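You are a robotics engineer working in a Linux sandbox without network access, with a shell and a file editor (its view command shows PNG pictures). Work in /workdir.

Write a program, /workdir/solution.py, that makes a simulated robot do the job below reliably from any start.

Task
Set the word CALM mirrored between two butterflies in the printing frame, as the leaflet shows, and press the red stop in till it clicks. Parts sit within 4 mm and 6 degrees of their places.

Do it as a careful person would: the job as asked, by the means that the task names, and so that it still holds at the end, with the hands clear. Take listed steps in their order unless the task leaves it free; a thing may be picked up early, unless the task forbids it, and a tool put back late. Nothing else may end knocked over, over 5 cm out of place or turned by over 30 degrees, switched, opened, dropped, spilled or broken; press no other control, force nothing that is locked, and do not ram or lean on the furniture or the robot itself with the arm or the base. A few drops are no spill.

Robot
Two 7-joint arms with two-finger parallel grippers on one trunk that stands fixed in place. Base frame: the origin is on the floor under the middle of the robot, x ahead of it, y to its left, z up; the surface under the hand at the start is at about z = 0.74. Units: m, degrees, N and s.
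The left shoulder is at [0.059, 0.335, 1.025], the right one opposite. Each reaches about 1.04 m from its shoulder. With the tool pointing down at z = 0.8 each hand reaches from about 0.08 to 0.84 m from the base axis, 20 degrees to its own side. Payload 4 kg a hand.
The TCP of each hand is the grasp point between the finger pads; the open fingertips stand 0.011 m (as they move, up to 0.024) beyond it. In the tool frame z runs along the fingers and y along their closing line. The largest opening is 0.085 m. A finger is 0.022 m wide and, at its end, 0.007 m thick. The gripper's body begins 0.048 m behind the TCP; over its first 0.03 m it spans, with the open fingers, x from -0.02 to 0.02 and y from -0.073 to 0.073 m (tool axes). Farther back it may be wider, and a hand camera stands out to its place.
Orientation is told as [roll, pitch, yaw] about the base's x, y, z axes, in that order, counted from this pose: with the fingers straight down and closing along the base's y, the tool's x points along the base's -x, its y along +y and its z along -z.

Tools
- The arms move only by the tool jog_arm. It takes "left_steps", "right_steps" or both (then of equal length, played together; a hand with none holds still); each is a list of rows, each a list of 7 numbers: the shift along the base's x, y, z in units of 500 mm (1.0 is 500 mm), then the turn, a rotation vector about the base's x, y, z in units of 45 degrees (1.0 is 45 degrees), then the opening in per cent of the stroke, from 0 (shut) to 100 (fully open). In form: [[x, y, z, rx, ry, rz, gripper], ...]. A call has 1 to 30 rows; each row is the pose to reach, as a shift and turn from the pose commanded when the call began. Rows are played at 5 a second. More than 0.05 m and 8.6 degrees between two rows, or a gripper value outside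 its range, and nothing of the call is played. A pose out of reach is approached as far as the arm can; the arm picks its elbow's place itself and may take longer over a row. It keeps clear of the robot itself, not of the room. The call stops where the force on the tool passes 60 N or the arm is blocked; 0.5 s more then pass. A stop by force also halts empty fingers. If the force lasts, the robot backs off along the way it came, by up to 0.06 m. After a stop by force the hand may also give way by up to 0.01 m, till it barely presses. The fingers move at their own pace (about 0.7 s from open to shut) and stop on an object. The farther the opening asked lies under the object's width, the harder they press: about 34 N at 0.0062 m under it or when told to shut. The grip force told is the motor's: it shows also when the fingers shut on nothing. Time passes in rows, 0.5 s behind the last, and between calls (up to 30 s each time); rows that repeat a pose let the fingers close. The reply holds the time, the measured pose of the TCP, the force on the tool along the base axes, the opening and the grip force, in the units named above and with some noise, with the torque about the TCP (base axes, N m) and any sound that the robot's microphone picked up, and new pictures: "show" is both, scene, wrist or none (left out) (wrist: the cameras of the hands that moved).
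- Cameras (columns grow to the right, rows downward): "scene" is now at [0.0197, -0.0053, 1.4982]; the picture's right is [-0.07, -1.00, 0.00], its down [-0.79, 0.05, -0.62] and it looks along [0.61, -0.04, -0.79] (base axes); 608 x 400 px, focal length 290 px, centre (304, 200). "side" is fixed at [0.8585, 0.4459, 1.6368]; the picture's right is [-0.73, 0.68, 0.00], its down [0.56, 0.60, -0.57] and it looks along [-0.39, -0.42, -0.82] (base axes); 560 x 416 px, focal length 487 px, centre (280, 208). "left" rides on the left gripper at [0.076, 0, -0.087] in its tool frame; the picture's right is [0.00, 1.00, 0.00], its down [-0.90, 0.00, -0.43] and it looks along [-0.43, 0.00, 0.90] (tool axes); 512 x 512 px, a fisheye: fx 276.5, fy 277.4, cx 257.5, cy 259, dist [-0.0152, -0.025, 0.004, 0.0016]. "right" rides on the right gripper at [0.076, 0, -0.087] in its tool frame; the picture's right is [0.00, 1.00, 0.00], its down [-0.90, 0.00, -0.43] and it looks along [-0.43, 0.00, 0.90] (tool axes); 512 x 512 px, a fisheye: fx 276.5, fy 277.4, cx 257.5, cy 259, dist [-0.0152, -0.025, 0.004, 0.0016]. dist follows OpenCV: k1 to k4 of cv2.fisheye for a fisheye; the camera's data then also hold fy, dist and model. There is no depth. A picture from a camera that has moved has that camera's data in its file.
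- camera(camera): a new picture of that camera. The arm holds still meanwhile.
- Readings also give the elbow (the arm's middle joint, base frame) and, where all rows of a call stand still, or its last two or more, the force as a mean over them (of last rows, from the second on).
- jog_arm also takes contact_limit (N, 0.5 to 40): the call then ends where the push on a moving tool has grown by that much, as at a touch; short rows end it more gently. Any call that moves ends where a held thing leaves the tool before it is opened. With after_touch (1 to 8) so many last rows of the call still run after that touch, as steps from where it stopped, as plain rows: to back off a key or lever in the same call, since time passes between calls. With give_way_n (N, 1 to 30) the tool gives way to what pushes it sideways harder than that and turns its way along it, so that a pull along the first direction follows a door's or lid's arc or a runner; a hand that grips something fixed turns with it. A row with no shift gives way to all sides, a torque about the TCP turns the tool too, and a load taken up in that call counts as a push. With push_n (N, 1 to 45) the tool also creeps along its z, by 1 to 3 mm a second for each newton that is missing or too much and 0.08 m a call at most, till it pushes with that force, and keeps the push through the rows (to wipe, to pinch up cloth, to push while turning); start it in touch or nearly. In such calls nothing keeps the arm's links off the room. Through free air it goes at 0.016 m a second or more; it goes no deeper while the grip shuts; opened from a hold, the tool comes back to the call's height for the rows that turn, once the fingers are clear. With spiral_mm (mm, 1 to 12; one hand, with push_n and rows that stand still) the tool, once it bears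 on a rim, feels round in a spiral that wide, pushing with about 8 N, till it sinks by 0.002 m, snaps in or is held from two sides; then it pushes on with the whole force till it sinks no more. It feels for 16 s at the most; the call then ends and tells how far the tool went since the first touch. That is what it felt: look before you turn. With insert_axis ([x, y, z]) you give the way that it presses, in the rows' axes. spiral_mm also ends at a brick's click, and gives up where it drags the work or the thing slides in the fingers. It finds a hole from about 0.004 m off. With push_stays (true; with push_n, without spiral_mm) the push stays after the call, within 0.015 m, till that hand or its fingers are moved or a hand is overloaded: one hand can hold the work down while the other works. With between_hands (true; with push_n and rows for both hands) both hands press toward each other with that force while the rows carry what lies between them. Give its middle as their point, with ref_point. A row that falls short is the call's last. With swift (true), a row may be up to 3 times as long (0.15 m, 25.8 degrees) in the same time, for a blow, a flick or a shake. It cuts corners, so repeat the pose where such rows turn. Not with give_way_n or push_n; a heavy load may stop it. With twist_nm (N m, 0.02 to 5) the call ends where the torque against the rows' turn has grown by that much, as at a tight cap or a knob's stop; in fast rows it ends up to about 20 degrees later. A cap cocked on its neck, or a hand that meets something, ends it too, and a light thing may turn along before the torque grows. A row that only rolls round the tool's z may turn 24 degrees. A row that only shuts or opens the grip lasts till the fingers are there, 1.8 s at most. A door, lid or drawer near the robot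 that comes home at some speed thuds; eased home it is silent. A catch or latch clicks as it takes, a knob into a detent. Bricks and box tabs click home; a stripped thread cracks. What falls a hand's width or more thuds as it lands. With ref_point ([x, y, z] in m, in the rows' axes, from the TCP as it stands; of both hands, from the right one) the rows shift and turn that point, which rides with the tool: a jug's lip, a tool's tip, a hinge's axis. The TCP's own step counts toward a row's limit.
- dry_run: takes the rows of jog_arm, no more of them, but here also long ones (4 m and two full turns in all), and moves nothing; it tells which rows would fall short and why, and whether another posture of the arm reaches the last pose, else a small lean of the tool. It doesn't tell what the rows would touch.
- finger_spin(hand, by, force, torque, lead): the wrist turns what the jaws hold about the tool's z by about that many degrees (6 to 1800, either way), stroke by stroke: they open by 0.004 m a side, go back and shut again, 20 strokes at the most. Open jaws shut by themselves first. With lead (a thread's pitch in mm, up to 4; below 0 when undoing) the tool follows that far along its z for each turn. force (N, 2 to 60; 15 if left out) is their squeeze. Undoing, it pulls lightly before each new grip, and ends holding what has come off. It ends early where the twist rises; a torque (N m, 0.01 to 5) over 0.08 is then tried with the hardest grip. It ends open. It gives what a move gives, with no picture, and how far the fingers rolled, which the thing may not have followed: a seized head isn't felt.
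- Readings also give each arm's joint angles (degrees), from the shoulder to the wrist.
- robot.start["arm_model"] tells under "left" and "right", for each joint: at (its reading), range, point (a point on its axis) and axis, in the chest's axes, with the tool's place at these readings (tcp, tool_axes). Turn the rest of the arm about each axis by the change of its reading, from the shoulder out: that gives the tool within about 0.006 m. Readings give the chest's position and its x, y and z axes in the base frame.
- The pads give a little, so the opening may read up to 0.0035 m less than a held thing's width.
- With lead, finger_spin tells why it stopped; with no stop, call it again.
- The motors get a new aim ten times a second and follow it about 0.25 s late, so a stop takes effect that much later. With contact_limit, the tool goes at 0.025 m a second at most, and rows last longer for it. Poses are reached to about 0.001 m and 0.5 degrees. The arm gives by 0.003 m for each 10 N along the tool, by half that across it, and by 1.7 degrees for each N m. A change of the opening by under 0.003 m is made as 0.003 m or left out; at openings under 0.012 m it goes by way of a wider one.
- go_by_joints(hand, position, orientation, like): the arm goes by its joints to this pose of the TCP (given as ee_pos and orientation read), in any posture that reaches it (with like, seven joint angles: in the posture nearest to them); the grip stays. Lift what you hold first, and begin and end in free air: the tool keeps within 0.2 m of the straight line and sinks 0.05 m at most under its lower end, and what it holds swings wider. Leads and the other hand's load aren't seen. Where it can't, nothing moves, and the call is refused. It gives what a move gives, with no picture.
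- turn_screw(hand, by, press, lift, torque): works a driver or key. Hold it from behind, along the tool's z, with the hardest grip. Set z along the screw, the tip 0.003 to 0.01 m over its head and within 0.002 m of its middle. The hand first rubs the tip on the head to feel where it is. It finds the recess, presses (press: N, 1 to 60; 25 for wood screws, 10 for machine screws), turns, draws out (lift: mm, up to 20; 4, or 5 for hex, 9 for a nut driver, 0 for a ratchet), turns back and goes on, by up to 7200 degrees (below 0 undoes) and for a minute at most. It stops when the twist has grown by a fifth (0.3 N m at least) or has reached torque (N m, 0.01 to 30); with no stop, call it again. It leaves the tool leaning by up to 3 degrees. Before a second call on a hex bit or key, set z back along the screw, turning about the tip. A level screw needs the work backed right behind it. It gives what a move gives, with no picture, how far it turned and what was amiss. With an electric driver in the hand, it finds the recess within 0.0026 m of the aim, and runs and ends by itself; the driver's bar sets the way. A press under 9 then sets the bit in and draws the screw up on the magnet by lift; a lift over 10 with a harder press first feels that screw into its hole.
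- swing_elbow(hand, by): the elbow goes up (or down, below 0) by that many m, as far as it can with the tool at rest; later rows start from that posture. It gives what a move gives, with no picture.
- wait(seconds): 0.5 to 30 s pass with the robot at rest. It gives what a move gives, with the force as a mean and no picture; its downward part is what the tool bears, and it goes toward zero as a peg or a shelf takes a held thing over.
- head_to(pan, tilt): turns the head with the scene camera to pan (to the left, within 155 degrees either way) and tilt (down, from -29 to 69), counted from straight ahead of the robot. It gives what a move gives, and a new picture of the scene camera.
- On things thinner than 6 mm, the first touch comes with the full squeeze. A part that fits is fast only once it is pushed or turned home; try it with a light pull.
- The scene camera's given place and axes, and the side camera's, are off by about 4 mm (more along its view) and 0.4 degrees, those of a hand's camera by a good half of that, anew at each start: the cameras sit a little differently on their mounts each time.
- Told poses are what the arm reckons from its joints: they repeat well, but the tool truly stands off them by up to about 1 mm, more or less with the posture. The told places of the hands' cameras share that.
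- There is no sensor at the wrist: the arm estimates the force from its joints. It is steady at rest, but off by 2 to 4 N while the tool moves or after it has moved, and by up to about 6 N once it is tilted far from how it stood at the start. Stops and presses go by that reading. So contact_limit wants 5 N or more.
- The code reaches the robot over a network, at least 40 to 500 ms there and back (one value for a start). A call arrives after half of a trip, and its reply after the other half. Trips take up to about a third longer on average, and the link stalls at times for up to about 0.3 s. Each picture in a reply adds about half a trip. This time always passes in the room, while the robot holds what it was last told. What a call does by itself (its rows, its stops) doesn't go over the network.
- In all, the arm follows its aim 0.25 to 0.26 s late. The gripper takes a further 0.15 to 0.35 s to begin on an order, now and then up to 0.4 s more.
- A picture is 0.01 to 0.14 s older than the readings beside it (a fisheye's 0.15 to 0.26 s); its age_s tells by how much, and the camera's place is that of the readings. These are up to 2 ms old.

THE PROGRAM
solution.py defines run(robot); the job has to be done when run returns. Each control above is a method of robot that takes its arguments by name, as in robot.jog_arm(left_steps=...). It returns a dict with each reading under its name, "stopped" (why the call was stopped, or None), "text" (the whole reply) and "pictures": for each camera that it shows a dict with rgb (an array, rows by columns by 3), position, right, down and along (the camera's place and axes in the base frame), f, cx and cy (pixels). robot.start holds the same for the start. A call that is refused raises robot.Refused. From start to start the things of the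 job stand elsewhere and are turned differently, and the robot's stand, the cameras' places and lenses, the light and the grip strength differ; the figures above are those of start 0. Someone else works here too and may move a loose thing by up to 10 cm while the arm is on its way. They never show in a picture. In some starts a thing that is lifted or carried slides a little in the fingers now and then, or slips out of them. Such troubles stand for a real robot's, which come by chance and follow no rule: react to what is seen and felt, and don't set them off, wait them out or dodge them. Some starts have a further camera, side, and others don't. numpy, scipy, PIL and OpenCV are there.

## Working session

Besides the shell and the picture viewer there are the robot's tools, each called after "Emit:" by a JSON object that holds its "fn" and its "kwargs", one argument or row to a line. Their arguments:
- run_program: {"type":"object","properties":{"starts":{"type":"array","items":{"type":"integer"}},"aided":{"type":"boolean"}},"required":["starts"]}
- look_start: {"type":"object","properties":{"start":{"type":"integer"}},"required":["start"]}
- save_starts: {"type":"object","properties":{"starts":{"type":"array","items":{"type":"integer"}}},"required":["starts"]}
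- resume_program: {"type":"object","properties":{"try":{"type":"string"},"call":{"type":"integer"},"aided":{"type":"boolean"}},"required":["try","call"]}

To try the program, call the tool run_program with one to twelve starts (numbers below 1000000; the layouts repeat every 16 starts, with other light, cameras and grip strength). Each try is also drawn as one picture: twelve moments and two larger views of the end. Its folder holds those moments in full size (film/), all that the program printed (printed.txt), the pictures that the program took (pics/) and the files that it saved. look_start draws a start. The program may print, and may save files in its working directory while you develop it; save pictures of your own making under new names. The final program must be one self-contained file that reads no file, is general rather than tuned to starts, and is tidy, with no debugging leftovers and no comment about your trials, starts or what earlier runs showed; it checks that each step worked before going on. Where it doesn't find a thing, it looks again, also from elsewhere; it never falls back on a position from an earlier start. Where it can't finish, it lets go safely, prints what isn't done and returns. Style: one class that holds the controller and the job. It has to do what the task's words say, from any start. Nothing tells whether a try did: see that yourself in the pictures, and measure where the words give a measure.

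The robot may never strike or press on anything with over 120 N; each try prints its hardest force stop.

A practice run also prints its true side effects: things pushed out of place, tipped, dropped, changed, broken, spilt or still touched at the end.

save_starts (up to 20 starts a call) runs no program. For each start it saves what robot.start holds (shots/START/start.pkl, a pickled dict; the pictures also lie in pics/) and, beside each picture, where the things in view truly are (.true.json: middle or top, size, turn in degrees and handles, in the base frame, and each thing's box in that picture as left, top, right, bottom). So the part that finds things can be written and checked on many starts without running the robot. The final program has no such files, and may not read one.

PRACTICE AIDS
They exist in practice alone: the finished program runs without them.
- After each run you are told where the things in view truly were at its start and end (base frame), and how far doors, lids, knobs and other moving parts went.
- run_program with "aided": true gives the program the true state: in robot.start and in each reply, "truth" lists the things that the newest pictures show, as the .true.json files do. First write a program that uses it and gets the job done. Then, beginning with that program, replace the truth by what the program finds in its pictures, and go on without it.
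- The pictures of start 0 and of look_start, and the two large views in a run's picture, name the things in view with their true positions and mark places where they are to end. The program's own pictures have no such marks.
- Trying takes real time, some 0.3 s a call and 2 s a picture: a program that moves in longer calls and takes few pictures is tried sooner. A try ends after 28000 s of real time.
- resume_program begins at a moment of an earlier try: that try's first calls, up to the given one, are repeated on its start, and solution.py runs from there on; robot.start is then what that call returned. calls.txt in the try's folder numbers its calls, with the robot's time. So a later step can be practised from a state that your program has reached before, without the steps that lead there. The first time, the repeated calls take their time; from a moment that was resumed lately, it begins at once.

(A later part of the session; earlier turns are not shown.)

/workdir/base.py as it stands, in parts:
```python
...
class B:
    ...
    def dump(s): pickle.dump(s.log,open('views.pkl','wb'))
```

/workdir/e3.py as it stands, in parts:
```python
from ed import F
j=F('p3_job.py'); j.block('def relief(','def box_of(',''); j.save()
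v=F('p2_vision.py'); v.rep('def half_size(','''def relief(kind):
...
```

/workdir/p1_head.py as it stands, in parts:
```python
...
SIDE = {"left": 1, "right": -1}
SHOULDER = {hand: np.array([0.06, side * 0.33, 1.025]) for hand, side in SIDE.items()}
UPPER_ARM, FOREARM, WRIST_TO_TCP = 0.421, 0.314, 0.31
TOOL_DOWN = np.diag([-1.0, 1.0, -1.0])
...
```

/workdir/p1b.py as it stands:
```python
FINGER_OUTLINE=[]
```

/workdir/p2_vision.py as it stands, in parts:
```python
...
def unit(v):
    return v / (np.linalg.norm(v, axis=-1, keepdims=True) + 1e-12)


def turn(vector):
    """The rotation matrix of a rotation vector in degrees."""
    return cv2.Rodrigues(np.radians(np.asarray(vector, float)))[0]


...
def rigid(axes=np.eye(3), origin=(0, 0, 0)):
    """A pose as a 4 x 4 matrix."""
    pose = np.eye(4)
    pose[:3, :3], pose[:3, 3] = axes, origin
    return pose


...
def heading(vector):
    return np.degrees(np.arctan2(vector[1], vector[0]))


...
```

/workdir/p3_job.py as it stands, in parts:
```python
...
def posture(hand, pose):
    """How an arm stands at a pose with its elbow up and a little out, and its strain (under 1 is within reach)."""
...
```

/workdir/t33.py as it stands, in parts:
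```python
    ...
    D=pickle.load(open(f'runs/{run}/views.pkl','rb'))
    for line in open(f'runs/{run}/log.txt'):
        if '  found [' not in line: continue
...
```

Emit:
{"fn": "run_program", "kwargs": {
  "starts": [8,14,16,17,18,19,20,21,22,23,24,27],
  "aided": true
}}

```text
start 8: the program ran to its end; ended at 554 s after 299 calls; force stops 0; side effects: none; picture: runs/021_start8/film.png
truly, at the start (base frame, m): printing frame middle [0.655, -0.079, 0.75], turned -136.0 degrees; butterfly ornament middle [0.679, 0.166, 0.758], turned -156.0 degrees; letter m block middle [0.574, 0.39, 0.757], turned 45.0 degrees; letter l block middle [0.524, -0.379, 0.755], turned 34.0 degrees; letter a block middle [0.638, 0.395, 0.755], turned 99.0 degrees; letter c block middle [0.544, -0.308, 0.758], turned 107.0 degrees; butterfly ornament middle [0.718, -0.312, 0.758], turned 170.0 degrees; end stop middle [0.633, -0.41, 0.754], turned 22.0 degrees; type board middle [0.629, 0.272, 0.743], turned -94.0 degrees; letter e block middle [0.68, 0.288, 0.758], turned -99.0 degrees; sorts board middle [0.644, -0.33, 0.743], turned -91.0 degrees
truly, at the end (base frame, m): printing frame middle [0.655, -0.079, 0.75], turned -136.0 degrees; butterfly ornament middle [0.71, -0.025, 0.762], turned -136.0 degrees; letter m block middle [0.687, -0.048, 0.762], turned -136.0 degrees; letter l block middle [0.669, -0.066, 0.762], turned -136.0 degrees; letter a block middle [0.652, -0.082, 0.762], turned -136.0 degrees; letter c block middle [0.634, -0.1, 0.762], turned -136.0 degrees; butterfly ornament middle [0.613, -0.12, 0.762], turned -135.0 degrees; end stop middle [0.594, -0.139, 0.762], turned 44.0 degrees; type board middle [0.629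, 0.272, 0.743], turned -94.0 degrees; sorts board middle [0.644, -0.33, 0.743], turned -91.0 degrees; letter e block middle [0.68, 0.288, 0.758], turned -99.0 degrees; letter p block middle [0.699, -0.355, 0.758], turned -88.0 degrees
The line is set and the stop has clicked.
time [554.0, 299] cpu 43

start 14: the program ran to its end; ended at 623 s after 325 calls; force stops 0; side effects: none; picture: runs/021_start14/film.png
truly, at the start (base frame, m): printing frame middle [0.63, -0.07, 0.75], turned -86.0 degrees; butterfly ornament middle [0.609, 0.137, 0.758], turned -160.0 degrees; letter m block middle [0.52, 0.14, 0.758], turned 81.0 degrees; letter l block middle [0.634, -0.338, 0.758], turned 17.0 degrees; letter a block middle [0.59, 0.312, 0.758], turned -49.0 degrees; letter c block middle [0.579, -0.228, 0.752], turned 82.0 degrees; butterfly ornament middle [0.524, -0.358, 0.758], turned 36.0 degrees; end stop middle [0.57, -0.486, 0.751], turned -89.0 degrees; sorts board middle [0.575, -0.362, 0.743], turned -89.0 degrees; letter p block middle [0.63, -0.387, 0.758], turned -85.0 degrees; wood type leaflet middle [0.842, -0.126, 0.873], turned -89.0 degrees; type board middle [0.582, 0.236, 0.743], turned -97.0 degrees; letter e block middle [0.634, 0.249, 0.758], turned -102.0 degrees
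truly, at the end (base frame, m): printing frame middle [0.63, -0.07, 0.75], turned -86.0 degrees; butterfly ornament middle [0.625, 0.007, 0.762], turned -86.0 degrees; letter m block middle [0.627, -0.025, 0.762], turned -86.0 degrees; letter l block middle [0.629, -0.051, 0.762], turned -86.0 degrees; letter a block middle [0.631, -0.074, 0.762], turned -86.0 degrees; letter c block middle [0.632, -0.1, 0.762], turned -86.0 degrees; butterfly ornament middle [0.634, -0.129, 0.762], turned -86.0 degrees; end stop middle [0.636, -0.156, 0.762], turned -86.0 degrees; sorts board middle [0.575, -0.362, 0.743], turned -89.0 degrees; type board middle [0.582, 0.236, 0.743], turned -97.0 degrees; letter p block middle [0.63, -0.387, 0.758], turned -85.0 degrees; letter e block middle [0.634, 0.249, 0.758], turned -102.0 degrees
Trying again: the M slipped out of the fingers.
Trying again: the C slipped out of the fingers.
The line is set and the stop has clicked.
time [622.8, 325] cpu 45

start 16: the program ran to its end; ended at 717 s after 368 calls; force stops 0; side effects: none; picture: runs/021_start16/film.png
truly, at the start (base frame, m): printing frame middle [0.607, -0.094, 0.75], turned 155.0 degrees; butterfly ornament middle [0.694, 0.245, 0.757], turned -172.0 degrees; letter m block middle [0.507, 0.182, 0.758], turned 4.0 degrees; letter l block middle [0.556, -0.239, 0.758], turned -32.0 degrees; letter a block middle [0.551, 0.386, 0.757], turned 3.0 degrees; letter c block middle [0.485, -0.283, 0.758], turned -1.0 degrees; butterfly ornament middle [0.602, -0.432, 0.758], turned -114.0 degrees; end stop middle [0.531, -0.431, 0.754], turned 57.0 degrees; sorts board middle [0.589, -0.339, 0.743], turned -93.0 degrees; letter p block middle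 [0.642, -0.368, 0.758], turned -89.0 degrees; type board middle [0.581, 0.267, 0.743], turned -96.0 degrees; wood type leaflet middle [0.876, -0.065, 0.873], turned -87.0 degrees; letter e block middle [0.633, 0.281, 0.758], turned -101.0 degrees
truly, at the end (base frame, m): printing frame middle [0.608, -0.094, 0.75], turned 155.0 degrees; butterfly ornament middle [0.555, -0.069, 0.762], turned 155.0 degrees; letter m block middle [0.648, -0.113, 0.762], turned 155.0 degrees; letter l block middle [0.625, -0.103, 0.762], turned 155.0 degrees; letter a block middle [0.604, -0.093, 0.762], turned 155.0 degrees; letter c block middle [0.581, -0.081, 0.762], turned 155.0 degrees; butterfly ornament middle [0.678, -0.127, 0.762], turned 155.0 degrees; end stop middle [0.53, -0.057, 0.762], turned -26.0 degrees; sorts board middle [0.589, -0.339, 0.743], turned -93.0 degrees; type board middle [0.581, 0.267, 0.743], turned -96.0 degrees; letter p block middle [0.642, -0.368, 0.758], turned -89.0 degrees; letter e block middle [0.633, 0.281, 0.758], turned -101.0 degrees
Trying again: the stop doesn't click this way up.
The line is set and the stop has clicked.
time [716.5, 368] cpu 42

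start 17: the program ran to its end; ended at 626 s after 358 calls; force stops 0; side effects: none; picture: runs/021_start17/film.png
truly, at the start (base frame, m): printing frame middle [0.674, -0.058, 0.75], turned 131.0 degrees; butterfly ornament middle [0.755, 0.246, 0.752], turned 83.0 degrees; letter m block middle [0.599, 0.344, 0.752], turned 155.0 degrees; letter l block middle [0.573, -0.399, 0.758], turned 117.0 degrees; letter a block middle [0.522, 0.247, 0.758], turned 100.0 degrees; letter c block middle [0.748, -0.367, 0.756], turned 136.0 degrees; butterfly ornament middle [0.523, -0.453, 0.756], turned 79.0 degrees; end stop middle [0.652, -0.47, 0.754], turned -97.0 degrees; type board middle [0.613, 0.2, 0.743], turned -95.0 degrees; letter e block middle [0.665, 0.216, 0.758], turned -100.0 degrees
truly, at the end (base frame, m): printing frame middle [0.674, -0.058, 0.75], turned 131.0 degrees; butterfly ornament middle [0.725, -0.116, 0.762], turned 131.0 degrees; letter m block middle [0.704, -0.091, 0.762], turned 131.0 degrees; letter l block middle [0.687, -0.072, 0.762], turned 131.0 degrees; letter a block middle [0.671, -0.055, 0.762], turned 131.0 degrees; letter c block middle [0.654, -0.036, 0.762], turned 131.0 degrees; butterfly ornament middle [0.636, -0.013, 0.762], turned 131.0 degrees; end stop middle [0.618, 0.007, 0.762], turned -49.0 degrees; sorts board middle [0.631, -0.354, 0.743], turned -101.0 degrees; type board middle [0.613, 0.2, 0.743], turned -95.0 degrees; letter p block middle [0.68, -0.389, 0.758], turned -97.0 degrees; letter e block middle [0.665, 0.216, 0.758], turned -100.0 degrees
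Trying again: the stop doesn't click this way up.
The line is set and the stop has clicked.
time [626.1, 358] cpu 49

start 18: the program ran to its end; ended at 451 s after 256 calls; force stops 0; side effects: none; picture: runs/021_start18/film.png
truly, at the start (base frame, m): printing frame middle [0.602, -0.124, 0.75], turned -10.0 degrees; butterfly ornament middle [0.602, 0.159, 0.758], turned -146.0 degrees; letter m block middle [0.635, 0.253, 0.758], turned -118.0 degrees; letter l block middle [0.478, -0.446, 0.758], turned 100.0 degrees; letter a block middle [0.495, 0.138, 0.758], turned -99.0 degrees; letter c block middle [0.501, -0.329, 0.758], turned 46.0 degrees; butterfly ornament middle [0.712, -0.365, 0.752], turned 87.0 degrees; end stop middle [0.548, -0.489, 0.754], turned -69.0 degrees; type board middle [0.574, 0.203, 0.743], turned -116.0 degrees; letter e block middle [0.628, 0.199, 0.758], turned -121.0 degrees; sorts board middle [0.569, -0.428, 0.743], turned -94.0 degrees; letter p block middle [0.622, -0.457, 0.758], turned -90.0 degrees
truly, at the end (base frame, m): printing frame middle [0.601, -0.124, 0.75], turned -10.0 degrees; butterfly ornament middle [0.525, -0.111, 0.762], turned -10.0 degrees; letter m block middle [0.557, -0.116, 0.762], turned -10.0 degrees; letter l block middle [0.582, -0.121, 0.762], turned -10.0 degrees; letter a block middle [0.605, -0.125, 0.762], turned -10.0 degrees; letter c block middle [0.631, -0.129, 0.762], turned -10.0 degrees; butterfly ornament middle [0.659, -0.134, 0.762], turned -10.0 degrees; end stop middle [0.686, -0.139, 0.762], turned 171.0 degrees; sorts board middle [0.569, -0.428, 0.743], turned -94.0 degrees; letter p block middle [0.622, -0.457, 0.758], turned -90.0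 degrees; type board middle [0.574, 0.203, 0.743], turned -116.0 degrees; letter e block middle [0.628, 0.199, 0.758], turned -121.0 degrees
The line is set and the stop has clicked.
time [451.1, 256] cpu 30

start 19: the program ran to its end; ended at 780 s after 427 calls; force stops 0; side effects: none; picture: runs/021_start19/film.png
truly, at the start (base frame, m): printing frame middle [0.657, 0.018, 0.75], turned -2.0 degrees; butterfly ornament middle [0.619, 0.201, 0.758], turned 56.0 degrees; letter m block middle [0.652, 0.359, 0.758], turned -103.0 degrees; letter l block middle [0.76, -0.27, 0.758], turned 166.0 degrees; letter a block middle [0.712, 0.166, 0.758], turned 103.0 degrees; letter c block middle [0.59, -0.379, 0.758], turned -34.0 degrees; butterfly ornament middle [0.583, -0.253, 0.758], turned 12.0 degrees; end stop middle [0.631, -0.44, 0.757], turned -89.0 degrees; sorts board middle [0.679, -0.358, 0.743], turned -89.0 degrees; type board middle [0.697, 0.25, 0.743], turned -95.0 degrees; letter e block middle [0.748, 0.265, 0.758], turned -100.0 degrees; letter p block middle [0.735, -0.382, 0.758], turned -85.0 degrees
truly, at the end (base frame, m): printing frame middle [0.656, 0.018, 0.75], turned -2.0 degrees; butterfly ornament middle [0.579, 0.021, 0.762], turned -2.0 degrees; letter m block middle [0.611, 0.02, 0.762], turned -2.0 degrees; letter l block middle [0.637, 0.019, 0.762], turned -2.0 degrees; letter a block middle [0.66, 0.018, 0.762], turned -2.0 degrees; letter c block middle [0.686, 0.017, 0.762], turned -2.0 degrees; butterfly ornament middle [0.715, 0.017, 0.762], turned -2.0 degrees; end stop middle [0.742, 0.016, 0.762], turned -2.0 degrees; sorts board middle [0.679, -0.358, 0.743], turned -89.0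 degrees; type board middle [0.697, 0.25, 0.743], turned -95.0 degrees; letter p block middle [0.735, -0.382, 0.758], turned -85.0 degrees
Trying again: the A slipped out of the fingers.
Trying again: the stop slipped out of the fingers.
Trying again: the stop doesn't click this way up.
The line is set and the stop has clicked.
time [780.2, 427] cpu 79

start 20: the program ran to its end; ended at 488 s after 278 calls; force stops 0; side effects: none; picture: runs/021_start20/film.png
truly, at the start (base frame, m): printing frame middle [0.636, 0.018, 0.75], turned -171.0 degrees; butterfly ornament middle [0.796, 0.196, 0.756], turned -97.0 degrees; letter m block middle [0.657, 0.4, 0.758], turned -139.0 degrees; letter l block middle [0.731, -0.371, 0.758], turned -59.0 degrees; letter a block middle [0.58, 0.318, 0.756], turned -100.0 degrees; letter c block middle [0.573, -0.221, 0.755], turned 126.0 degrees; butterfly ornament middle [0.678, -0.379, 0.758], turned 91.0 degrees; end stop middle [0.622, -0.347, 0.754], turned -121.0 degrees; type board middle [0.695, 0.296, 0.743], turned -100.0 degrees; sorts board middle [0.692, -0.272, 0.743], turned -92.0 degrees; letter e block middle [0.748, 0.307, 0.758], turned -105.0 degrees; letter p block middle [0.746, -0.299, 0.758], turned -88.0 degrees
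truly, at the end (base frame, m): printing frame middle [0.637, 0.018, 0.75], turned -171.0 degrees; butterfly ornament middle [0.713, 0.03, 0.762], turned -171.0 degrees; letter m block middle [0.681, 0.025, 0.762], turned -171.0 degrees; letter l block middle [0.656, 0.021, 0.762], turned -171.0 degrees; letter a block middle [0.633, 0.017, 0.762], turned -171.0 degrees; letter c block middle [0.607, 0.014, 0.762], turned -171.0 degrees; butterfly ornament middle [0.579, 0.01, 0.762], turned -171.0 degrees; end stop middle [0.552, 0.005, 0.762], turned 8.0 degrees; type board middle [0.696, 0.296, 0.743], turned -100.0 degrees; sorts board middle [0.692, -0.272, 0.743], turned -92.0 degrees; letter p block middle [0.746, -0.299, 0.758], turned -88.0 degrees; letter e block middle [0.748, 0.307, 0.758], turned -105.0 degrees
The line is set and the stop has clicked.
time [488.4, 278] cpu 35

start 21: the program ran to its end; ended at 592 s after 322 calls; force stops 0; side effects: none; picture: runs/021_start21/film.png
truly, at the start (base frame, m): printing frame middle [0.705, -0.174, 0.75], turned 27.0 degrees; butterfly ornament middle [0.606, 0.123, 0.758], turned -84.0 degrees; letter m block middle [0.699, 0.18, 0.758], turned 156.0 degrees; letter l block middle [0.767, -0.526, 0.758], turned 139.0 degrees; letter a block middle [0.593, 0.202, 0.758], turned -130.0 degrees; letter c block middle [0.675, -0.481, 0.758], turned 7.0 degrees; butterfly ornament middle [0.627, -0.437, 0.758], turned -166.0 degrees; end stop middle [0.653, -0.58, 0.754], turned -55.0 degrees; sorts board middle [0.687, -0.458, 0.743], turned -71.0 degrees; type board middle [0.667, 0.111, 0.743], turned -98.0 degrees; letter p block middle [0.747, -0.464, 0.758], turned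 -67.0 degrees; letter e block middle [0.72, 0.124, 0.758], turned -103.0 degrees
truly, at the end (base frame, m): printing frame middle [0.703, -0.174, 0.75], turned 27.0 degrees; butterfly ornament middle [0.756, -0.148, 0.762], turned 27.0 degrees; letter m block middle [0.663, -0.194, 0.762], turned 27.0 degrees; letter l block middle [0.686, -0.183, 0.762], turned 27.0 degrees; letter a block middle [0.707, -0.173, 0.762], turned 27.0 degrees; letter c block middle [0.73, -0.161, 0.762], turned 27.0 degrees; butterfly ornament middle [0.634, -0.209, 0.762], turned 27.0 degrees; end stop middle [0.78, -0.136, 0.762], turned -153.0 degrees; sorts board middle [0.687, -0.458, 0.743], turned -71.0 degrees
The line is set and the stop has clicked.
time [592.1, 322] cpu 44

start 22: the program ran to its end; ended at 982 s after 503 calls; force stops 0; side effects: none; picture: runs/021_start22/film.png
truly, at the start (base frame, m): printing frame middle [0.608, -0.191, 0.75], turned 133.0 degrees; butterfly ornament middle [0.705, 0.022, 0.758], turned 139.0 degrees; letter m block middle [0.591, 0.151, 0.758], turned -110.0 degrees; letter l block middle [0.557, -0.351, 0.756], turned -12.0 degrees; letter a block middle [0.533, 0.231, 0.758], turned 179.0 degrees; letter c block middle [0.575, -0.453, 0.758], turned -7.0 degrees; butterfly ornament middle [0.683, -0.552, 0.758], turned 139.0 degrees; end stop middle [0.608, -0.563, 0.754], turned -164.0 degrees; type board middle [0.628, 0.118, 0.743], turned -92.0 degrees; letter e block middle [0.679, 0.136, 0.758], turned -97.0 degrees; sorts board middle [0.642, -0.47, 0.743], turned -90.0 degrees; letter p block middle [0.697, -0.495, 0.758], turned -86.0 degrees
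truly, at the end (base frame, m): printing frame middle [0.609, -0.191, 0.75], turned 133.0 degrees; butterfly ornament middle [0.662, -0.247, 0.762], turned 133.0 degrees; letter m block middle [0.639, -0.224, 0.762], turned 133.0 degrees; letter l block middle [0.621, -0.205, 0.762], turned 133.0 degrees; letter a block middle [0.605, -0.188, 0.762], turned 133.0 degrees; letter c block middle [0.588, -0.17, 0.762], turned 133.0 degrees; butterfly ornament middle [0.568, -0.148, 0.762], turned 133.0 degrees; end stop middle [0.55, -0.129, 0.762], turned 133.0 degrees; sorts board middle [0.642, -0.47, 0.743], turned -90.0 degrees; letter p block middle [0.697, -0.495, 0.758], turned -86.0 degrees; type board middle [0.628, 0.118, 0.743], turned -92.0 degrees; letter e block middle [0.679, 0.136, 0.758], turned -97.0 degrees
Trying again: the A slipped out of the fingers.
Trying again: the C slipped out of the fingers.
Trying again: the stop slipped out of the fingers.
Trying again: the stop doesn't click this way up.
The line is set and the stop has clicked.
time [981.9, 503] cpu 91

start 23: the program ran to its end; ended at 440 s after 273 calls; force stops 0; side effects: none; picture: runs/021_start23/film.png
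truly, at the start (base frame, m): printing frame middle [0.601, -0.011, 0.75], turned -72.0 degrees; butterfly ornament middle [0.601, 0.379, 0.758], turned 32.0 degrees; letter m block middle [0.657, 0.208, 0.758], turned -108.0 degrees; letter l block middle [0.543, -0.337, 0.758], turned -60.0 degrees; letter a block middle [0.473, 0.2, 0.754], turned 6.0 degrees; letter c block middle [0.64, -0.224, 0.758], turned 111.0 degrees; butterfly ornament middle [0.504, -0.414, 0.756], turned 116.0 degrees; end stop middle [0.605, -0.44, 0.754], turned -92.0 degrees; type board middle [0.591, 0.281, 0.743], turned -86.0 degrees; letter e block middle [0.639, 0.305, 0.758], turned -91.0 degrees; sorts board middle [0.617, -0.335, 0.743], turned -86.0 degrees; letter p block middle [0.674, -0.356, 0.758], turned -82.0 degrees; wood type leaflet middle [0.847, 0.051, 0.873], turned -85.0 degrees
truly, at the end (base frame, m): printing frame middle [0.601, -0.011, 0.75], turned -72.0 degrees; butterfly ornament middle [0.577, 0.063, 0.762], turned -72.0 degrees; letter m block middle [0.587, 0.032, 0.762], turned -72.0 degrees; letter l block middle [0.595, 0.008, 0.762], turned -72.0 degrees; letter a block middle [0.602, -0.015, 0.762], turned -72.0 degrees; letter c block middle [0.61, -0.039, 0.762], turned -72.0 degrees; butterfly ornament middle [0.619, -0.066, 0.762], turned -72.0 degrees; end stop middle [0.605, -0.439, 0.754], turned -92.0 degrees; letter p block middle [0.674, -0.356, 0.758], turned -82.0 degrees; sorts board middle [0.617, -0.335, 0.743], turned -86.0 degrees; type board middle [0.591, 0.281, 0.743], turned -86.0 degrees; letter e block middle [0.639, 0.305, 0.758], turned -91.0 degrees
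Trying again: the butterfly slipped out of the fingers.
Trying again: the right hand didn't get where it was sent.
Trying again: the right hand didn't get where it was sent.
Trying again: the right hand didn't get where it was sent.
Trying again: the right hand didn't get where it was sent.
Trying again: the right hand didn't get where it was sent.
Trying again: the right hand didn't get where it was sent.
Trying again: the right hand didn't get where it was sent.
Trying again: the right hand didn't get where it was sent.
Not done: the stop couldn't be set. Still to be set: stop.
While clearing the hands: the right hand didn't get where it was sent.
time [440.3, 273] cpu 40

start 24: the program ran to its end; ended at 536 s after 304 calls; force stops 0; side effects: none; picture: runs/021_start24/film.png
truly, at the start (base frame, m): printing frame middle [0.655, -0.08, 0.75], turned -136.0 degrees; butterfly ornament middle [0.679, 0.166, 0.758], turned -156.0 degrees; letter m block middle [0.574, 0.39, 0.757], turned 45.0 degrees; letter l block middle [0.523, -0.379, 0.755], turned 34.0 degrees; letter a block middle [0.638, 0.395, 0.755], turned 99.0 degrees; letter c block middle [0.544, -0.308, 0.758], turned 107.0 degrees; butterfly ornament middle [0.717, -0.312, 0.758], turned 170.0 degrees; end stop middle [0.633, -0.41, 0.754], turned 22.0 degrees; sorts board middle [0.644, -0.331, 0.743], turned -91.0 degrees; type board middle [0.629, 0.272, 0.743], turned -94.0 degrees; letter p block middle [0.699, -0.357, 0.758], turned -87.0 degrees; letter e block middle [0.68, 0.288, 0.758], turned -99.0 degrees
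truly, at the end (base frame, m): printing frame middle [0.655, -0.08, 0.75], turned -136.0 degrees; butterfly ornament middle [0.71, -0.025, 0.762], turned -136.0 degrees; letter m block middle [0.687, -0.048, 0.762], turned -136.0 degrees; letter l block middle [0.669, -0.066, 0.762], turned -136.0 degrees; letter a block middle [0.652, -0.083, 0.762], turned -136.0 degrees; letter c block middle [0.634, -0.1, 0.762], turned -136.0 degrees; butterfly ornament middle [0.613, -0.121, 0.762], turned -136.0 degrees; end stop middle [0.593, -0.14, 0.762], turned -136.0 degrees; type board middle [0.629, 0.272, 0.743], turned -94.0 degrees; sorts board middle [0.644, -0.331, 0.743], turned -91.0 degrees; letter e block middle [0.68, 0.288, 0.758], turned -99.0 degrees; letter p block middle [0.699, -0.356, 0.758], turned -88.0 degrees
The line is set and the stop has clicked.
time [536.1, 304] cpu 38

start 27: the program ran to its end; ended at 671 s after 346 calls; force stops 0; side effects: none; picture: runs/021_start27/film.png
truly, at the start (base frame, m): printing frame middle [0.604, 0.007, 0.75], turned 68.0 degrees; butterfly ornament middle [0.63, 0.266, 0.758], turned -88.0 degrees; letter m block middle [0.699, 0.191, 0.756], turned -25.0 degrees; letter l block middle [0.669, -0.407, 0.756], turned -141.0 degrees; letter a block middle [0.496, 0.23, 0.758], turned -159.0 degrees; letter c block middle [0.559, -0.368, 0.758], turned 7.0 degrees; butterfly ornament middle [0.587, -0.265, 0.758], turned -47.0 degrees; end stop middle [0.512, -0.406, 0.754], turned -136.0 degrees; sorts board middle [0.561, -0.36, 0.743], turned -119.0 degrees; type board middle [0.573, 0.285, 0.743], turned -86.0 degrees; letter e block middle [0.621, 0.308, 0.758],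 turned -91.0 degrees; letter p block middle [0.597, -0.408, 0.758], turned -115.0 degrees; wood type leaflet middle [0.866, -0.005, 0.873], turned -84.0 degrees
truly, at the end (base frame, m): printing frame middle [0.604, 0.006, 0.75], turned 68.0 degrees; butterfly ornament middle [0.626, 0.061, 0.762], turned 68.0 degrees; letter m block middle [0.587, -0.035, 0.762], turned 68.0 degrees; letter l block middle [0.597, -0.011, 0.762], turned 68.0 degrees; letter a block middle [0.605, 0.011, 0.762], turned 68.0 degrees; letter c block middle [0.615, 0.034, 0.762], turned 68.0 degrees; butterfly ornament middle [0.574, -0.065, 0.762], turned 68.0 degrees; end stop middle [0.637, 0.086, 0.762], turned -112.0 degrees; sorts board middle [0.561, -0.36, 0.743], turned -119.0 degrees; type board middle [0.573, 0.285, 0.743], turned -86.0 degrees; letter p block middle [0.597, -0.408, 0.758], turned -115.0 degrees; letter e block middle [0.621, 0.308, 0.758], turned -91.0 degrees
Trying again: the L slipped out of the fingers.
The line is set and the stop has clicked.
time [671.4, 346] cpu 70
```

```bash
cd /workdir; grep -c "leant\|blocked" runs/021*/log.txt | grep -v ":0"; grep -v "snap\|^   \|frame\|found" runs/021_start23/log.txt | cut -c1-330 | awk '/===== stop/{f=1} f' | head -14;  grep -v "snap\|^   \|frame\|found" runs/021_start23/log.txt | cut -c1-200 | grep -B14 -m1 "===== stop"
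```

```text
runs/021_start23/log.txt:1
[217 364s] ===== stop 363.900
[218 367s]    . r 14  [ 603.5 -440.5  833.1] [ -0.2  -0.2 -31.8] F [-0.7 -0.1 -0.3] gap 85.1 q [ 79  35  62 134]  
[220 371s]    . r 16  [ 603.9 -440.4  833. ] [  -0.1   -0.1 -121.5] F [-0.3  0.6 -1. ] gap 85.1 q [79 17 57 58]  
[221 371s] inspected stop 0.77* [ 604.4  -439.36  752.98] yaw -54.7 tilt 90 (array([-0.  ,  0.03, -0.01]), array([0.06, 0.03, 0.01]), np.float64(4.573925495147705))
[222 371s] dry right every row is in reach
[222 371s] plan right False 3.617 0.048 grip [0. 1. 0.] [ 0.5   0.   -0.87] [-16.22   0.    20.1 ] [ 0.4  -0.01  0.75] [0. 0. 1.]
[223 378s]    . r 16  [ 517.4 -426.3  798.5] [  -0.6   59.8 -154.4] F [-0.7  0.3  0.1] gap 48.3 q [131  18 -18  74]  
[225 383s]    . r 20  [ 531.4 -442.3  826.7] [-42.  -47.9  76.5] F [-0.6 -1.7 -1.5] gap 48.3 q [128 -53 -22  -2]  
[226 386s]    . r 20  [ 536.9 -462.4  831.2] [ 47.4 -40.  -35.3] F [-1.4 -1.7 -0.9] gap 48.3 q [126 -67 -36 -59] stopped in row 11 (right hand): the arm was blocked (upper arm on something outside); the commanded pose is now the measured one the right upper arm leant on something, up to 64 N | hardest press of base, trunk or arm
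[226 386s] TROUBLE the right hand didn't get where it was sent
[227 388s]    . r 2  [ 536.8 -462.5  831.2] [ 47.4 -40.  -35.3] F [-1.3 -1.7 -0.8] gap 60.5 q [126 -67 -36 -59]  hardest press of base, trunk or arm so far: 62 N | stops so far: 1
[228 389s]    . r 4  [ 520.6 -469.7  856.8] [ 47.3 -40.1 -35.2] F [-1.  -0.7 -2.6] gap 60.5 q [128 -72 -35 -57]  hardest press of base, trunk or arm so far: 62 N | stops so far: 1
[228 389s] ===== stop 389.200
[229 394s]    . r 20  [ 551.8 -458.1  847.7] [-36.6  -1.4 112.4] F [-0.5 -3.1 -1.1] gap 85.1 q [117 -94 -37  69]  hardest press of base, trunk or arm so far: 62 N | stops so far: 1
[208 350s] above [ 3.23  0.2  14.5 ] lowest 0
[209 352s]    . r 3 {'contact_limit': 7} [619.9 -69.4 801.3] [ -0.2  -0.1 -72. ] F [-2.  -0.3  0.1] gap 30.1 q [64 27 64 67]  
[209 352s] entry [ 3.36  0.27 12.6 ]
[210 354s]    . r 11 {'contact_limit': 8} [619.6 -69.4 791. ] [ -0.2  -0.1 -72. ] F [-0.4 -1.2  0.8] gap 30.1 q [64 27 63 67]  
[210 354s] lowered False [ 3.26 -0.02  2.3 ]
[211 356s]    . r 6  [618.3 -65.6 791.4] [ -0.2  -0.3 -72.1] F [ 1.7 -4.3  2.4] gap 30.1 q [64 28 63 66]  
[211 356s] slid [-0.66 -0.06  2.71]
[212 357s]    . r 2  [618.7 -65.5 791.4] [ -0.2  -0.2 -72. ] F [ 0.8 -4.1  1.5] gap 30.1 q [64 27 63 66]  
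[213 358s]    . r 4 {'contact_limit': 5} [618.9 -65.7 788.9] [ -0.2  -0.2 -72. ] F [-0.4 -3.6  2.2] gap 30.1 q [64 28 63 66]  
[213 358s] seated False [-0.42  0.48  0.21]
[214 360s]    . r 2  [618.8 -65.7 788.9] [ -0.2  -0.1 -72. ] F [-0.7 -1.3 -0.9] gap 41.9 q [64 28 63 66]  
[215 362s]    . r 5  [618.4 -65.4 822.1] [ -0.2  -0.1 -72. ] F [ 0.3  0.4 -1.2] gap 41.9 q [63 26 66 67]  
[216 364s]    . r 5  [618.5 -65.5 842.3] [ -0.2  -0.1 -72. ] F [ 2.   1.  -0.1] gap 85.1 q [61 26 69 68]  
[217 364s] sits 5 butterfly 0.86* [618.72 -66.92 760.19] yaw -71.7 tilt 0 [0.12 0.31 0.02] [-0.06  0.03  0.01]
[217 364s] ===== stop 363.900
```

```bash
cd /workdir && grep -A4 "===== stop" runs/020_start7/log.txt >/dev/null; grep "plan" runs/020_start7/log.txt | tail -3 | cut -c1-200; cat > t40.py <<'E'
from dv import *
import re,os
exec(open('p3_job.py').read())
def model(hand,pose):
    line = pose[:3, 3] - WRIST_TO_TCP * pose[:3, 2] - SHOULDER[hand]
    reach, level = np.linalg.norm(line), unit(np.array([-line[1], line[0], 0]))
    along = min((UPPER_ARM ** 2 - FOREARM ** 2 + reach ** 2) / (2 * reach), UPPER_ARM)
    aside = 0.85 * np.cross(unit(line), level) + 0.53 * SIDE[hand] * level
    f = unit(line - unit(line) * along - aside * np.sqrt(UPPER_ARM ** 2 - along ** 2))
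    n=unit(np.cross(aside,line)); m=np.cross(f,pose[:3,2])
    q5=np.degrees(np.arctan2(np.cross(n,m)@f,n@m))*-SIDE[hand]
    return q5,np.degrees(np.arccos(f@pose[:3,2])),posture(hand,pose).roll,posture(hand,pose).strain,reach
rows=[]
for run in sorted(os.listdir('runs')):
    if run[:3]<'018': continue
    for l in open(f'runs/{run}/log.txt'):
        m=re.match(r'\[(\d+) \S+\s+\. ([lr]) \d+ .*?\[([^\]]*)\] \[([^\]]*)\] F .* q \[([^\]]*)\]',re.sub(r'\{.*?\}','',l))
        if m:
            p=np.array(m[3].split(),float)/1000; r,pi,y=map(float,m[4].split()); q=np.array(m[5].split(),float)
            hand='left' if m[2]=='l' else 'right'
            pose=rigid(turn(y*Z)@turn(pi*Y)@turn(r*X)@TOOL_DOWN,p)
            rows.append((run,int(m[1]),hand,q,np.array(model(hand,pose)),p,np.degrees(np.arccos(-pose[2,2]))))
pickle.dump(rows,open('/tmp/rows.pkl','wb'))
ok=[r for r in rows if not(r[0]=='021_start23' and r[1]>223)]
A=np.array([np.r_[r[3],r[4]] for r in ok])
print(len(A)); print('actual q4..7',np.percentile(A[:,:4],(0,0.2,1,50,99,99.8,100),axis=0).T,'model q5 bend roll strain reach',np.percentile(A[:,4:],(0,0.2,1,50,99,99.8,100),axis=0).T,sep='\n')
seen=set()
for r in ok:
    if (r[3][2]<22 or abs(r[3][1])>95 or abs(r[3][3]-r[4][2])>55 or abs(r[4][0])>80) and (r[0],r[1]//12) not in seen:
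        seen.add((r[0],r[1]//12)); print(r[0],r[1],r[2][0],r[3],r[4],r[5],round(r[6]))
E
python3 t40.py | head -50
```

```text
[171 315s] plan right True 0.165 0.048 grip [0. 1. 0.] [ 0.  0. -1.] [ 0.    0.   25.52] [ 0.62 -0.07  0.76] [-0. -0.  1.]
[201 365s] plan right False 2.945 0.048 grip [-0. -1. -0.] [ 0.87  0.   -0.5 ] [-20.1    0.    16.22] [ 0.4  -0.01  0.75] [0. 0. 1.]
[221 405s] plan right True 0.000 0.048 grip [0. 1. 0.] [ 0.  0. -1.] [ 5.    0.   24.02] [ 0.63 -0.09  0.76] [-0. -0.  1.]
7388
actual q4..7
[[  20.     25.     33.     73.    120.    127.    135.  ]
 [ -62.    -50.    -35.13   16.     69.     90.68  115.  ]
 [ -30.    -19.23   12.87   62.     92.     98.    107.  ]
 [-139.   -118.23 -106.     48.    175.    176.    176.  ]]
model q5 bend roll strain reach
[[-133.38 -110.73  -82.51  -35.16   27.4   125.38  138.05]
 [  17.8    24.48   30.6    65.2    94.24  100.81  110.59]
 [-166.67 -161.43 -134.28   38.38  154.57  155.35  176.32]
 [   0.      0.      0.      0.      0.89    1.03    1.32]
 [   0.3     0.34    0.38    0.59    0.7     0.72    0.72]]
018_start0 229 r [108. -18.  43. -56.] [ -40.58   51.34 -111.62    0.      0.44] [ 0.37 -0.04  0.84] 0
018_start0 437 r [85. 10. 18. 10.] [-66.7   33.01 -31.95   0.1    0.55] [ 0.73 -0.14  0.84] 30
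018_start0 527 r [84. 32. 21. -9.] [-66.82  33.09 -32.23   0.1    0.55] [ 0.73 -0.14  0.84] 30
018_start12 34 r [112.  -3.  20.  30.] [-60.57  35.31 -26.84   0.     0.42] [ 0.54 -0.39  0.79] 12
018_start12 36 r [112.  -2.  18.  29.] [-63.1   34.98 -29.18   0.     0.42] [ 0.54 -0.39  0.78] 12
018_start12 151 r [ 96. -28.  48. -72.] [ -41.04   52.95 -130.09    0.      0.5 ] [ 0.51 -0.53  0.8 ] 0
018_start12 161 r [127.  67. -11. 140.] [-104.86   17.8   107.91    0.86    0.34] [ 0.48 -0.54  0.83] 30
018_start12 168 r [127.  53. -13. 144.] [-112.26   22.77   93.07    0.61    0.34] [ 0.51 -0.5   0.82] 30
018_start15 221 r [122.  -4.   5. 104.] [ 82.7   28.68 176.32   1.32   0.36] [ 0.51 -0.37  0.8 ] 60
018_start15 228 r [130.  -7. -10. 103.] [ 111.91   30.95 -160.22    0.86    0.31] [ 0.51 -0.29  0.81] 60
018_start4 51 l [114.  22.  21.   0.] [-58.03  34.16 -33.01   0.04   0.41] [0.4  0.03 0.79] 10
018_start4 138 l [115.  30.  14.  74.] [-69.05  29.03  39.77   0.3    0.4 ] [0.56 0.32 0.82] 20
018_start4 165 r [116. -13.  22. -51.] [ -61.06   39.58 -119.57    0.      0.4 ] [ 0.51 -0.25  0.83] 13
018_start4 168 r [106. -14.  27. -54.] [ -57.57   42.31 -116.07    0.      0.45] [ 0.56 -0.22  0.82] 13
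019_start0 236 r [100. -21.  41. -56.] [ -43.12   49.26 -111.21    0.      0.48] [0.4  0.01 0.79] 0
019_start0 277 r [114.  -8.  19.  -9.] [-66.6   40.2  -76.43   0.     0.41] [0.4  0.   0.82] 15
019_start1 57 l [108.  -4.  19.  38.] [-49.84  27.43 -10.85   0.38   0.44] [0.58 0.35 0.82] 20
019_start1 60 l [107.  -4.  14.  37.] [-58.63  24.21 -18.53   0.54   0.44] [0.59 0.35 0.78] 20
019_start1 85 r [106. -13.  37. -46.] [ -53.03   53.91 -104.86    0.      0.45] [ 0.52 -0.41  0.84] 10
019_start14 710 r [123. 101.  36.  76.] [-100.32   28.6    73.39    0.32    0.36] [ 0.55 -0.43  0.84] 29
019_start2 204 r [114.  49.  25.  68.] [-82.2   60.42  44.5    0.     0.41] [ 0.53 -0.45  0.81] 30
019_start5 109 r [ 99.  -8.  -7. -66.] [-124.88   70.22 -139.45    0.27    0.49] [ 0.75 -0.44  0.8 ] 60
019_start5 264 r [114.  10.  20.  10.] [-58.02  34.66 -33.43   0.02   0.41] [ 0.4  -0.03  0.79] 10
019_start5 294 r [ 91. -16.  20. 107.] [ 61.96  32.53 141.22   0.32   0.52] [ 0.63 -0.59  0.78] 60
019_start5 310 r [111.  -4.  26. -53.] [ -68.15   54.07 -115.26    0.      0.43] [0.38 0.03 0.83] 20
019_start5 312 r [119.  -3.  18. -49.] [ -74.24   50.54 -119.42    0.      0.39] [ 0.39 -0.02  0.82] 20
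020_start1 44 r [107. -32.  50. -50.] [ -30.09   48.24 -108.4     0.      0.45] [ 0.47 -0.46  0.84] 9
020_start1 48 r [ 99. -36.  48. -51.] [ -32.85   46.91 -109.56    0.      0.49] [ 0.52 -0.46  0.79] 8
020_start1 76 l [108.  -4.  19.  38.] [-50.13  27.21 -10.82   0.39   0.44] [0.58 0.35 0.82] 20
020_start1 104 r [106. -14.  38. -45.] [ -52.67   54.01 -104.37    0.      0.45] [ 0.52 -0.41  0.84] 10
020_start1 109 r [ 98. -16.  37. -47.] [ -55.22   52.73 -105.54    0.      0.49] [ 0.57 -0.39  0.79] 10
020_start1 203 l [114.  15.  19. -32.] [-67.82  40.03 -78.26   0.     0.41] [ 0.4  -0.01  0.81] 15
020_start1 205 l [115.  16.  15. -33.] [-72.91  38.37 -82.79   0.     0.4 ] [ 0.4  -0.01  0.79] 15
020_start10 130 r [77. 80. 64. 66.] [-84.98  68.76  65.56   0.     0.57] [0.42 0.24 0.82] 41
020_start10 132 r [64. 78. 66. 73.] [-82.51  69.43  72.3    0.     0.62] [0.42 0.29 0.81] 41
020_start14 196 r [112. -12.  35. -34.] [-45.63  46.44 -89.23   0.     0.42] [ 0.4  -0.1   0.81] 0
020_start3 171 r [112.  60.  18. 128.] [-77.24  31.14 115.6    0.19   0.42] [ 0.57 -0.26  0.79] 20
020_start6 132 l [119.  10.  14. -31.] [-74.48  41.14 -89.32   0.     0.38] [0.5  0.18 0.84] 20Exception ignored on flushing sys.stdout:
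BrokenPipeError: [Errno 32] Broken pipe
```

```bash
cd /workdir && cat > t41.py <<'E'
from dv import *
import re,os
from scipy.optimize import least_squares
exec(open('p3_job.py').read())
def model(hand,pose,out):
    line = pose[:3, 3] - WRIST_TO_TCP * pose[:3, 2] - SHOULDER[hand]
    reach, level = np.linalg.norm(line), unit(np.array([-line[1], line[0], 0]))
    along = min((UPPER_ARM ** 2 - FOREARM ** 2 + reach ** 2) / (2 * reach), UPPER_ARM)
    aside = np.cos(np.radians(out)) * np.cross(unit(line), level) + np.sin(np.radians(out)) * SIDE[hand] * level
    f = unit(line - unit(line) * along - aside * np.sqrt(UPPER_ARM ** 2 - along ** 2))
    n=unit(np.cross(aside,line)); m=np.cross(f,pose[:3,2])
    q5=np.degrees(np.arctan2(np.cross(n,m)@f,n@m))*SIDE[hand]
    fl=f@pose[:3,:3]
    return q5,np.degrees(np.arccos(f@pose[:3,2])),-SIDE[hand]*heading(fl),reach
def simple(hand,pose):
    lean = unit(np.cross(pose[:3, 2], Z)) * np.degrees(np.arccos(np.clip(-pose[2, 2], -1, 1)))
    twist = heading(turn(-lean) @ -pose[:3, 0])
    return (145-SIDE[hand]*(twist-heading(pose[:3, 3] - SHOULDER[hand]))+180)%360-180
R=[]
for run in sorted(os.listdir('runs')):
    if run[:3]<'018': continue
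    for l in open(f'runs/{run}/log.txt'):
        m=re.match(r'\[(\d+) \S+\s+\. ([lr]) \d+ .*?\[([^\]]*)\] \[([^\]]*)\] F .* q \[([^\]]*)\]',re.sub(r'\{.*?\}','',l))
        if m and not(run=='021_start23' and int(m[1])>223) and 'contact' not in l:
            p=np.array(m[3].split(),float)/1000; r,pi,y=map(float,m[4].split()); q=np.array(m[5].split(),float)
            hand='left' if m[2]=='l' else 'right'
            R.append((hand,rigid(turn(y*Z)@turn(pi*Y)@turn(r*X)@TOOL_DOWN,p),q,run,int(m[1])))
pickle.dump(R,open('/tmp/R.pkl','wb'))
Q=np.array([r[2] for r in R]); w=lambda a:(a+180)%360-180
pc=(0,0.2,1,10,50,90,99,99.8,100)
print('simple',np.percentile(w(np.array([simple(*r[:2]) for r in R])-Q[:,3]),pc))
for out in (0,10,20,32):
    M=np.array([model(r[0],r[1],out) for r in R])
    print(out,'roll',np.percentile(w(M[:,2]-Q[:,3]),pc)); print('   q5',np.percentile(w(M[:,0]-Q[:,1]),pc)); print('   q6',np.percentile(M[:,1]-Q[:,2],pc))
    fw=M[:,1]*np.cos(np.radians(M[:,0])); fa=Q[:,2]*np.cos(np.radians(Q[:,1])); print('   fwd',np.percentile(fw-fa,pc))
    for t in (0,10,15,20,25): print('      fwd>',t,(fw>t).mean().round(4),'min q6',Q[fw>t,2].min(),'roll err',np.abs(w(M[:,2]-Q[:,3]))[fw>t].max().round())
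E
python3 t41.py
```

```text
simple [-101.    -92.25  -68.76  -44.4   -23.64   -2.16   29.81   53.7    75.34]
0 roll [-176.44  -89.38  -25.25   -7.94   11.39   32.62   60.73  116.33  179.29]
   q5 [-179.39 -140.16  -73.72  -45.    -18.12   11.92   33.    108.92  177.04]
   q6 [-44.29 -30.42 -20.78  -9.85  -1.59   0.29  19.64  72.25  93.49]
   fwd [-17.85 -14.17 -11.62  -0.28   1.01   8.19  19.15  25.48  40.5 ]
      fwd> 0 0.9931 min q6 1.0 roll err 163.0
      fwd> 10 0.9866 min q6 11.0 roll err 76.0
      fwd> 15 0.9804 min q6 16.0 roll err 73.0
      fwd> 20 0.9717 min q6 21.0 roll err 69.0
      fwd> 25 0.9625 min q6 26.0 roll err 69.0
10 roll [-174.17  -88.46  -40.64  -16.17    3.94   22.64   42.23   90.15  129.08]
   q5 [-147.7  -110.62  -52.4   -32.45   -6.64   24.26   47.74   97.86  175.73]
   q6 [-37.45 -28.07 -19.63  -9.1   -0.95   1.24  14.81  67.14  85.34]
   fwd [-18.84 -10.82  -7.37  -0.89   0.67   7.4   18.38  22.56  39.54]
      fwd> 0 0.9933 min q6 1.0 roll err 90.0
      fwd> 10 0.9864 min q6 11.0 roll err 67.0
      fwd> 15 0.9804 min q6 16.0 roll err 64.0
      fwd> 20 0.9717 min q6 21.0 roll err 64.0
      fwd> 25 0.9622 min q6 25.0 roll err 64.0
20 roll [-167.53  -78.28  -51.35  -24.35   -3.05   14.27   33.08   94.53  136.88]
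   q5 [-150.48 -112.04  -41.3   -21.3     4.22   35.53   60.89   85.34  171.24]
   q6 [-30.26 -24.7  -16.09  -6.73   0.8    3.7   18.5   62.13  77.84]
   fwd [-24.84 -12.61  -9.29  -2.74  -0.24   5.74  15.69  19.95  36.79]
      fwd> 0 0.9927 min q6 1.0 roll err 91.0
      fwd> 10 0.986 min q6 13.0 roll err 68.0
      fwd> 15 0.9795 min q6 16.0 roll err 68.0
      fwd> 20 0.9706 min q6 22.0 roll err 60.0
      fwd> 25 0.9577 min q6 25.0 roll err 60.0
32 roll [-161.77  -75.87  -60.22  -33.48  -10.77    5.56   23.    103.9   148.82]
   q5 [-156.93 -116.8   -28.99   -9.42   15.61   48.42   72.73   90.16  168.27]
   q6 [-24.94 -19.85 -12.07  -2.81   4.01   8.94  27.7   52.    86.02]
   fwd [-33.24 -22.45 -17.    -6.73  -2.24   2.35  11.32  15.85  31.14]
      fwd> 0 0.992 min q6 4.0 roll err 96.0
      fwd> 10 0.9846 min q6 14.0 roll err 83.0
      fwd> 15 0.9767 min q6 17.0 roll err 83.0
      fwd> 20 0.9645 min q6 23.0 roll err 71.0
      fwd> 25 0.9482 min q6 27.0 roll err 71.0
```

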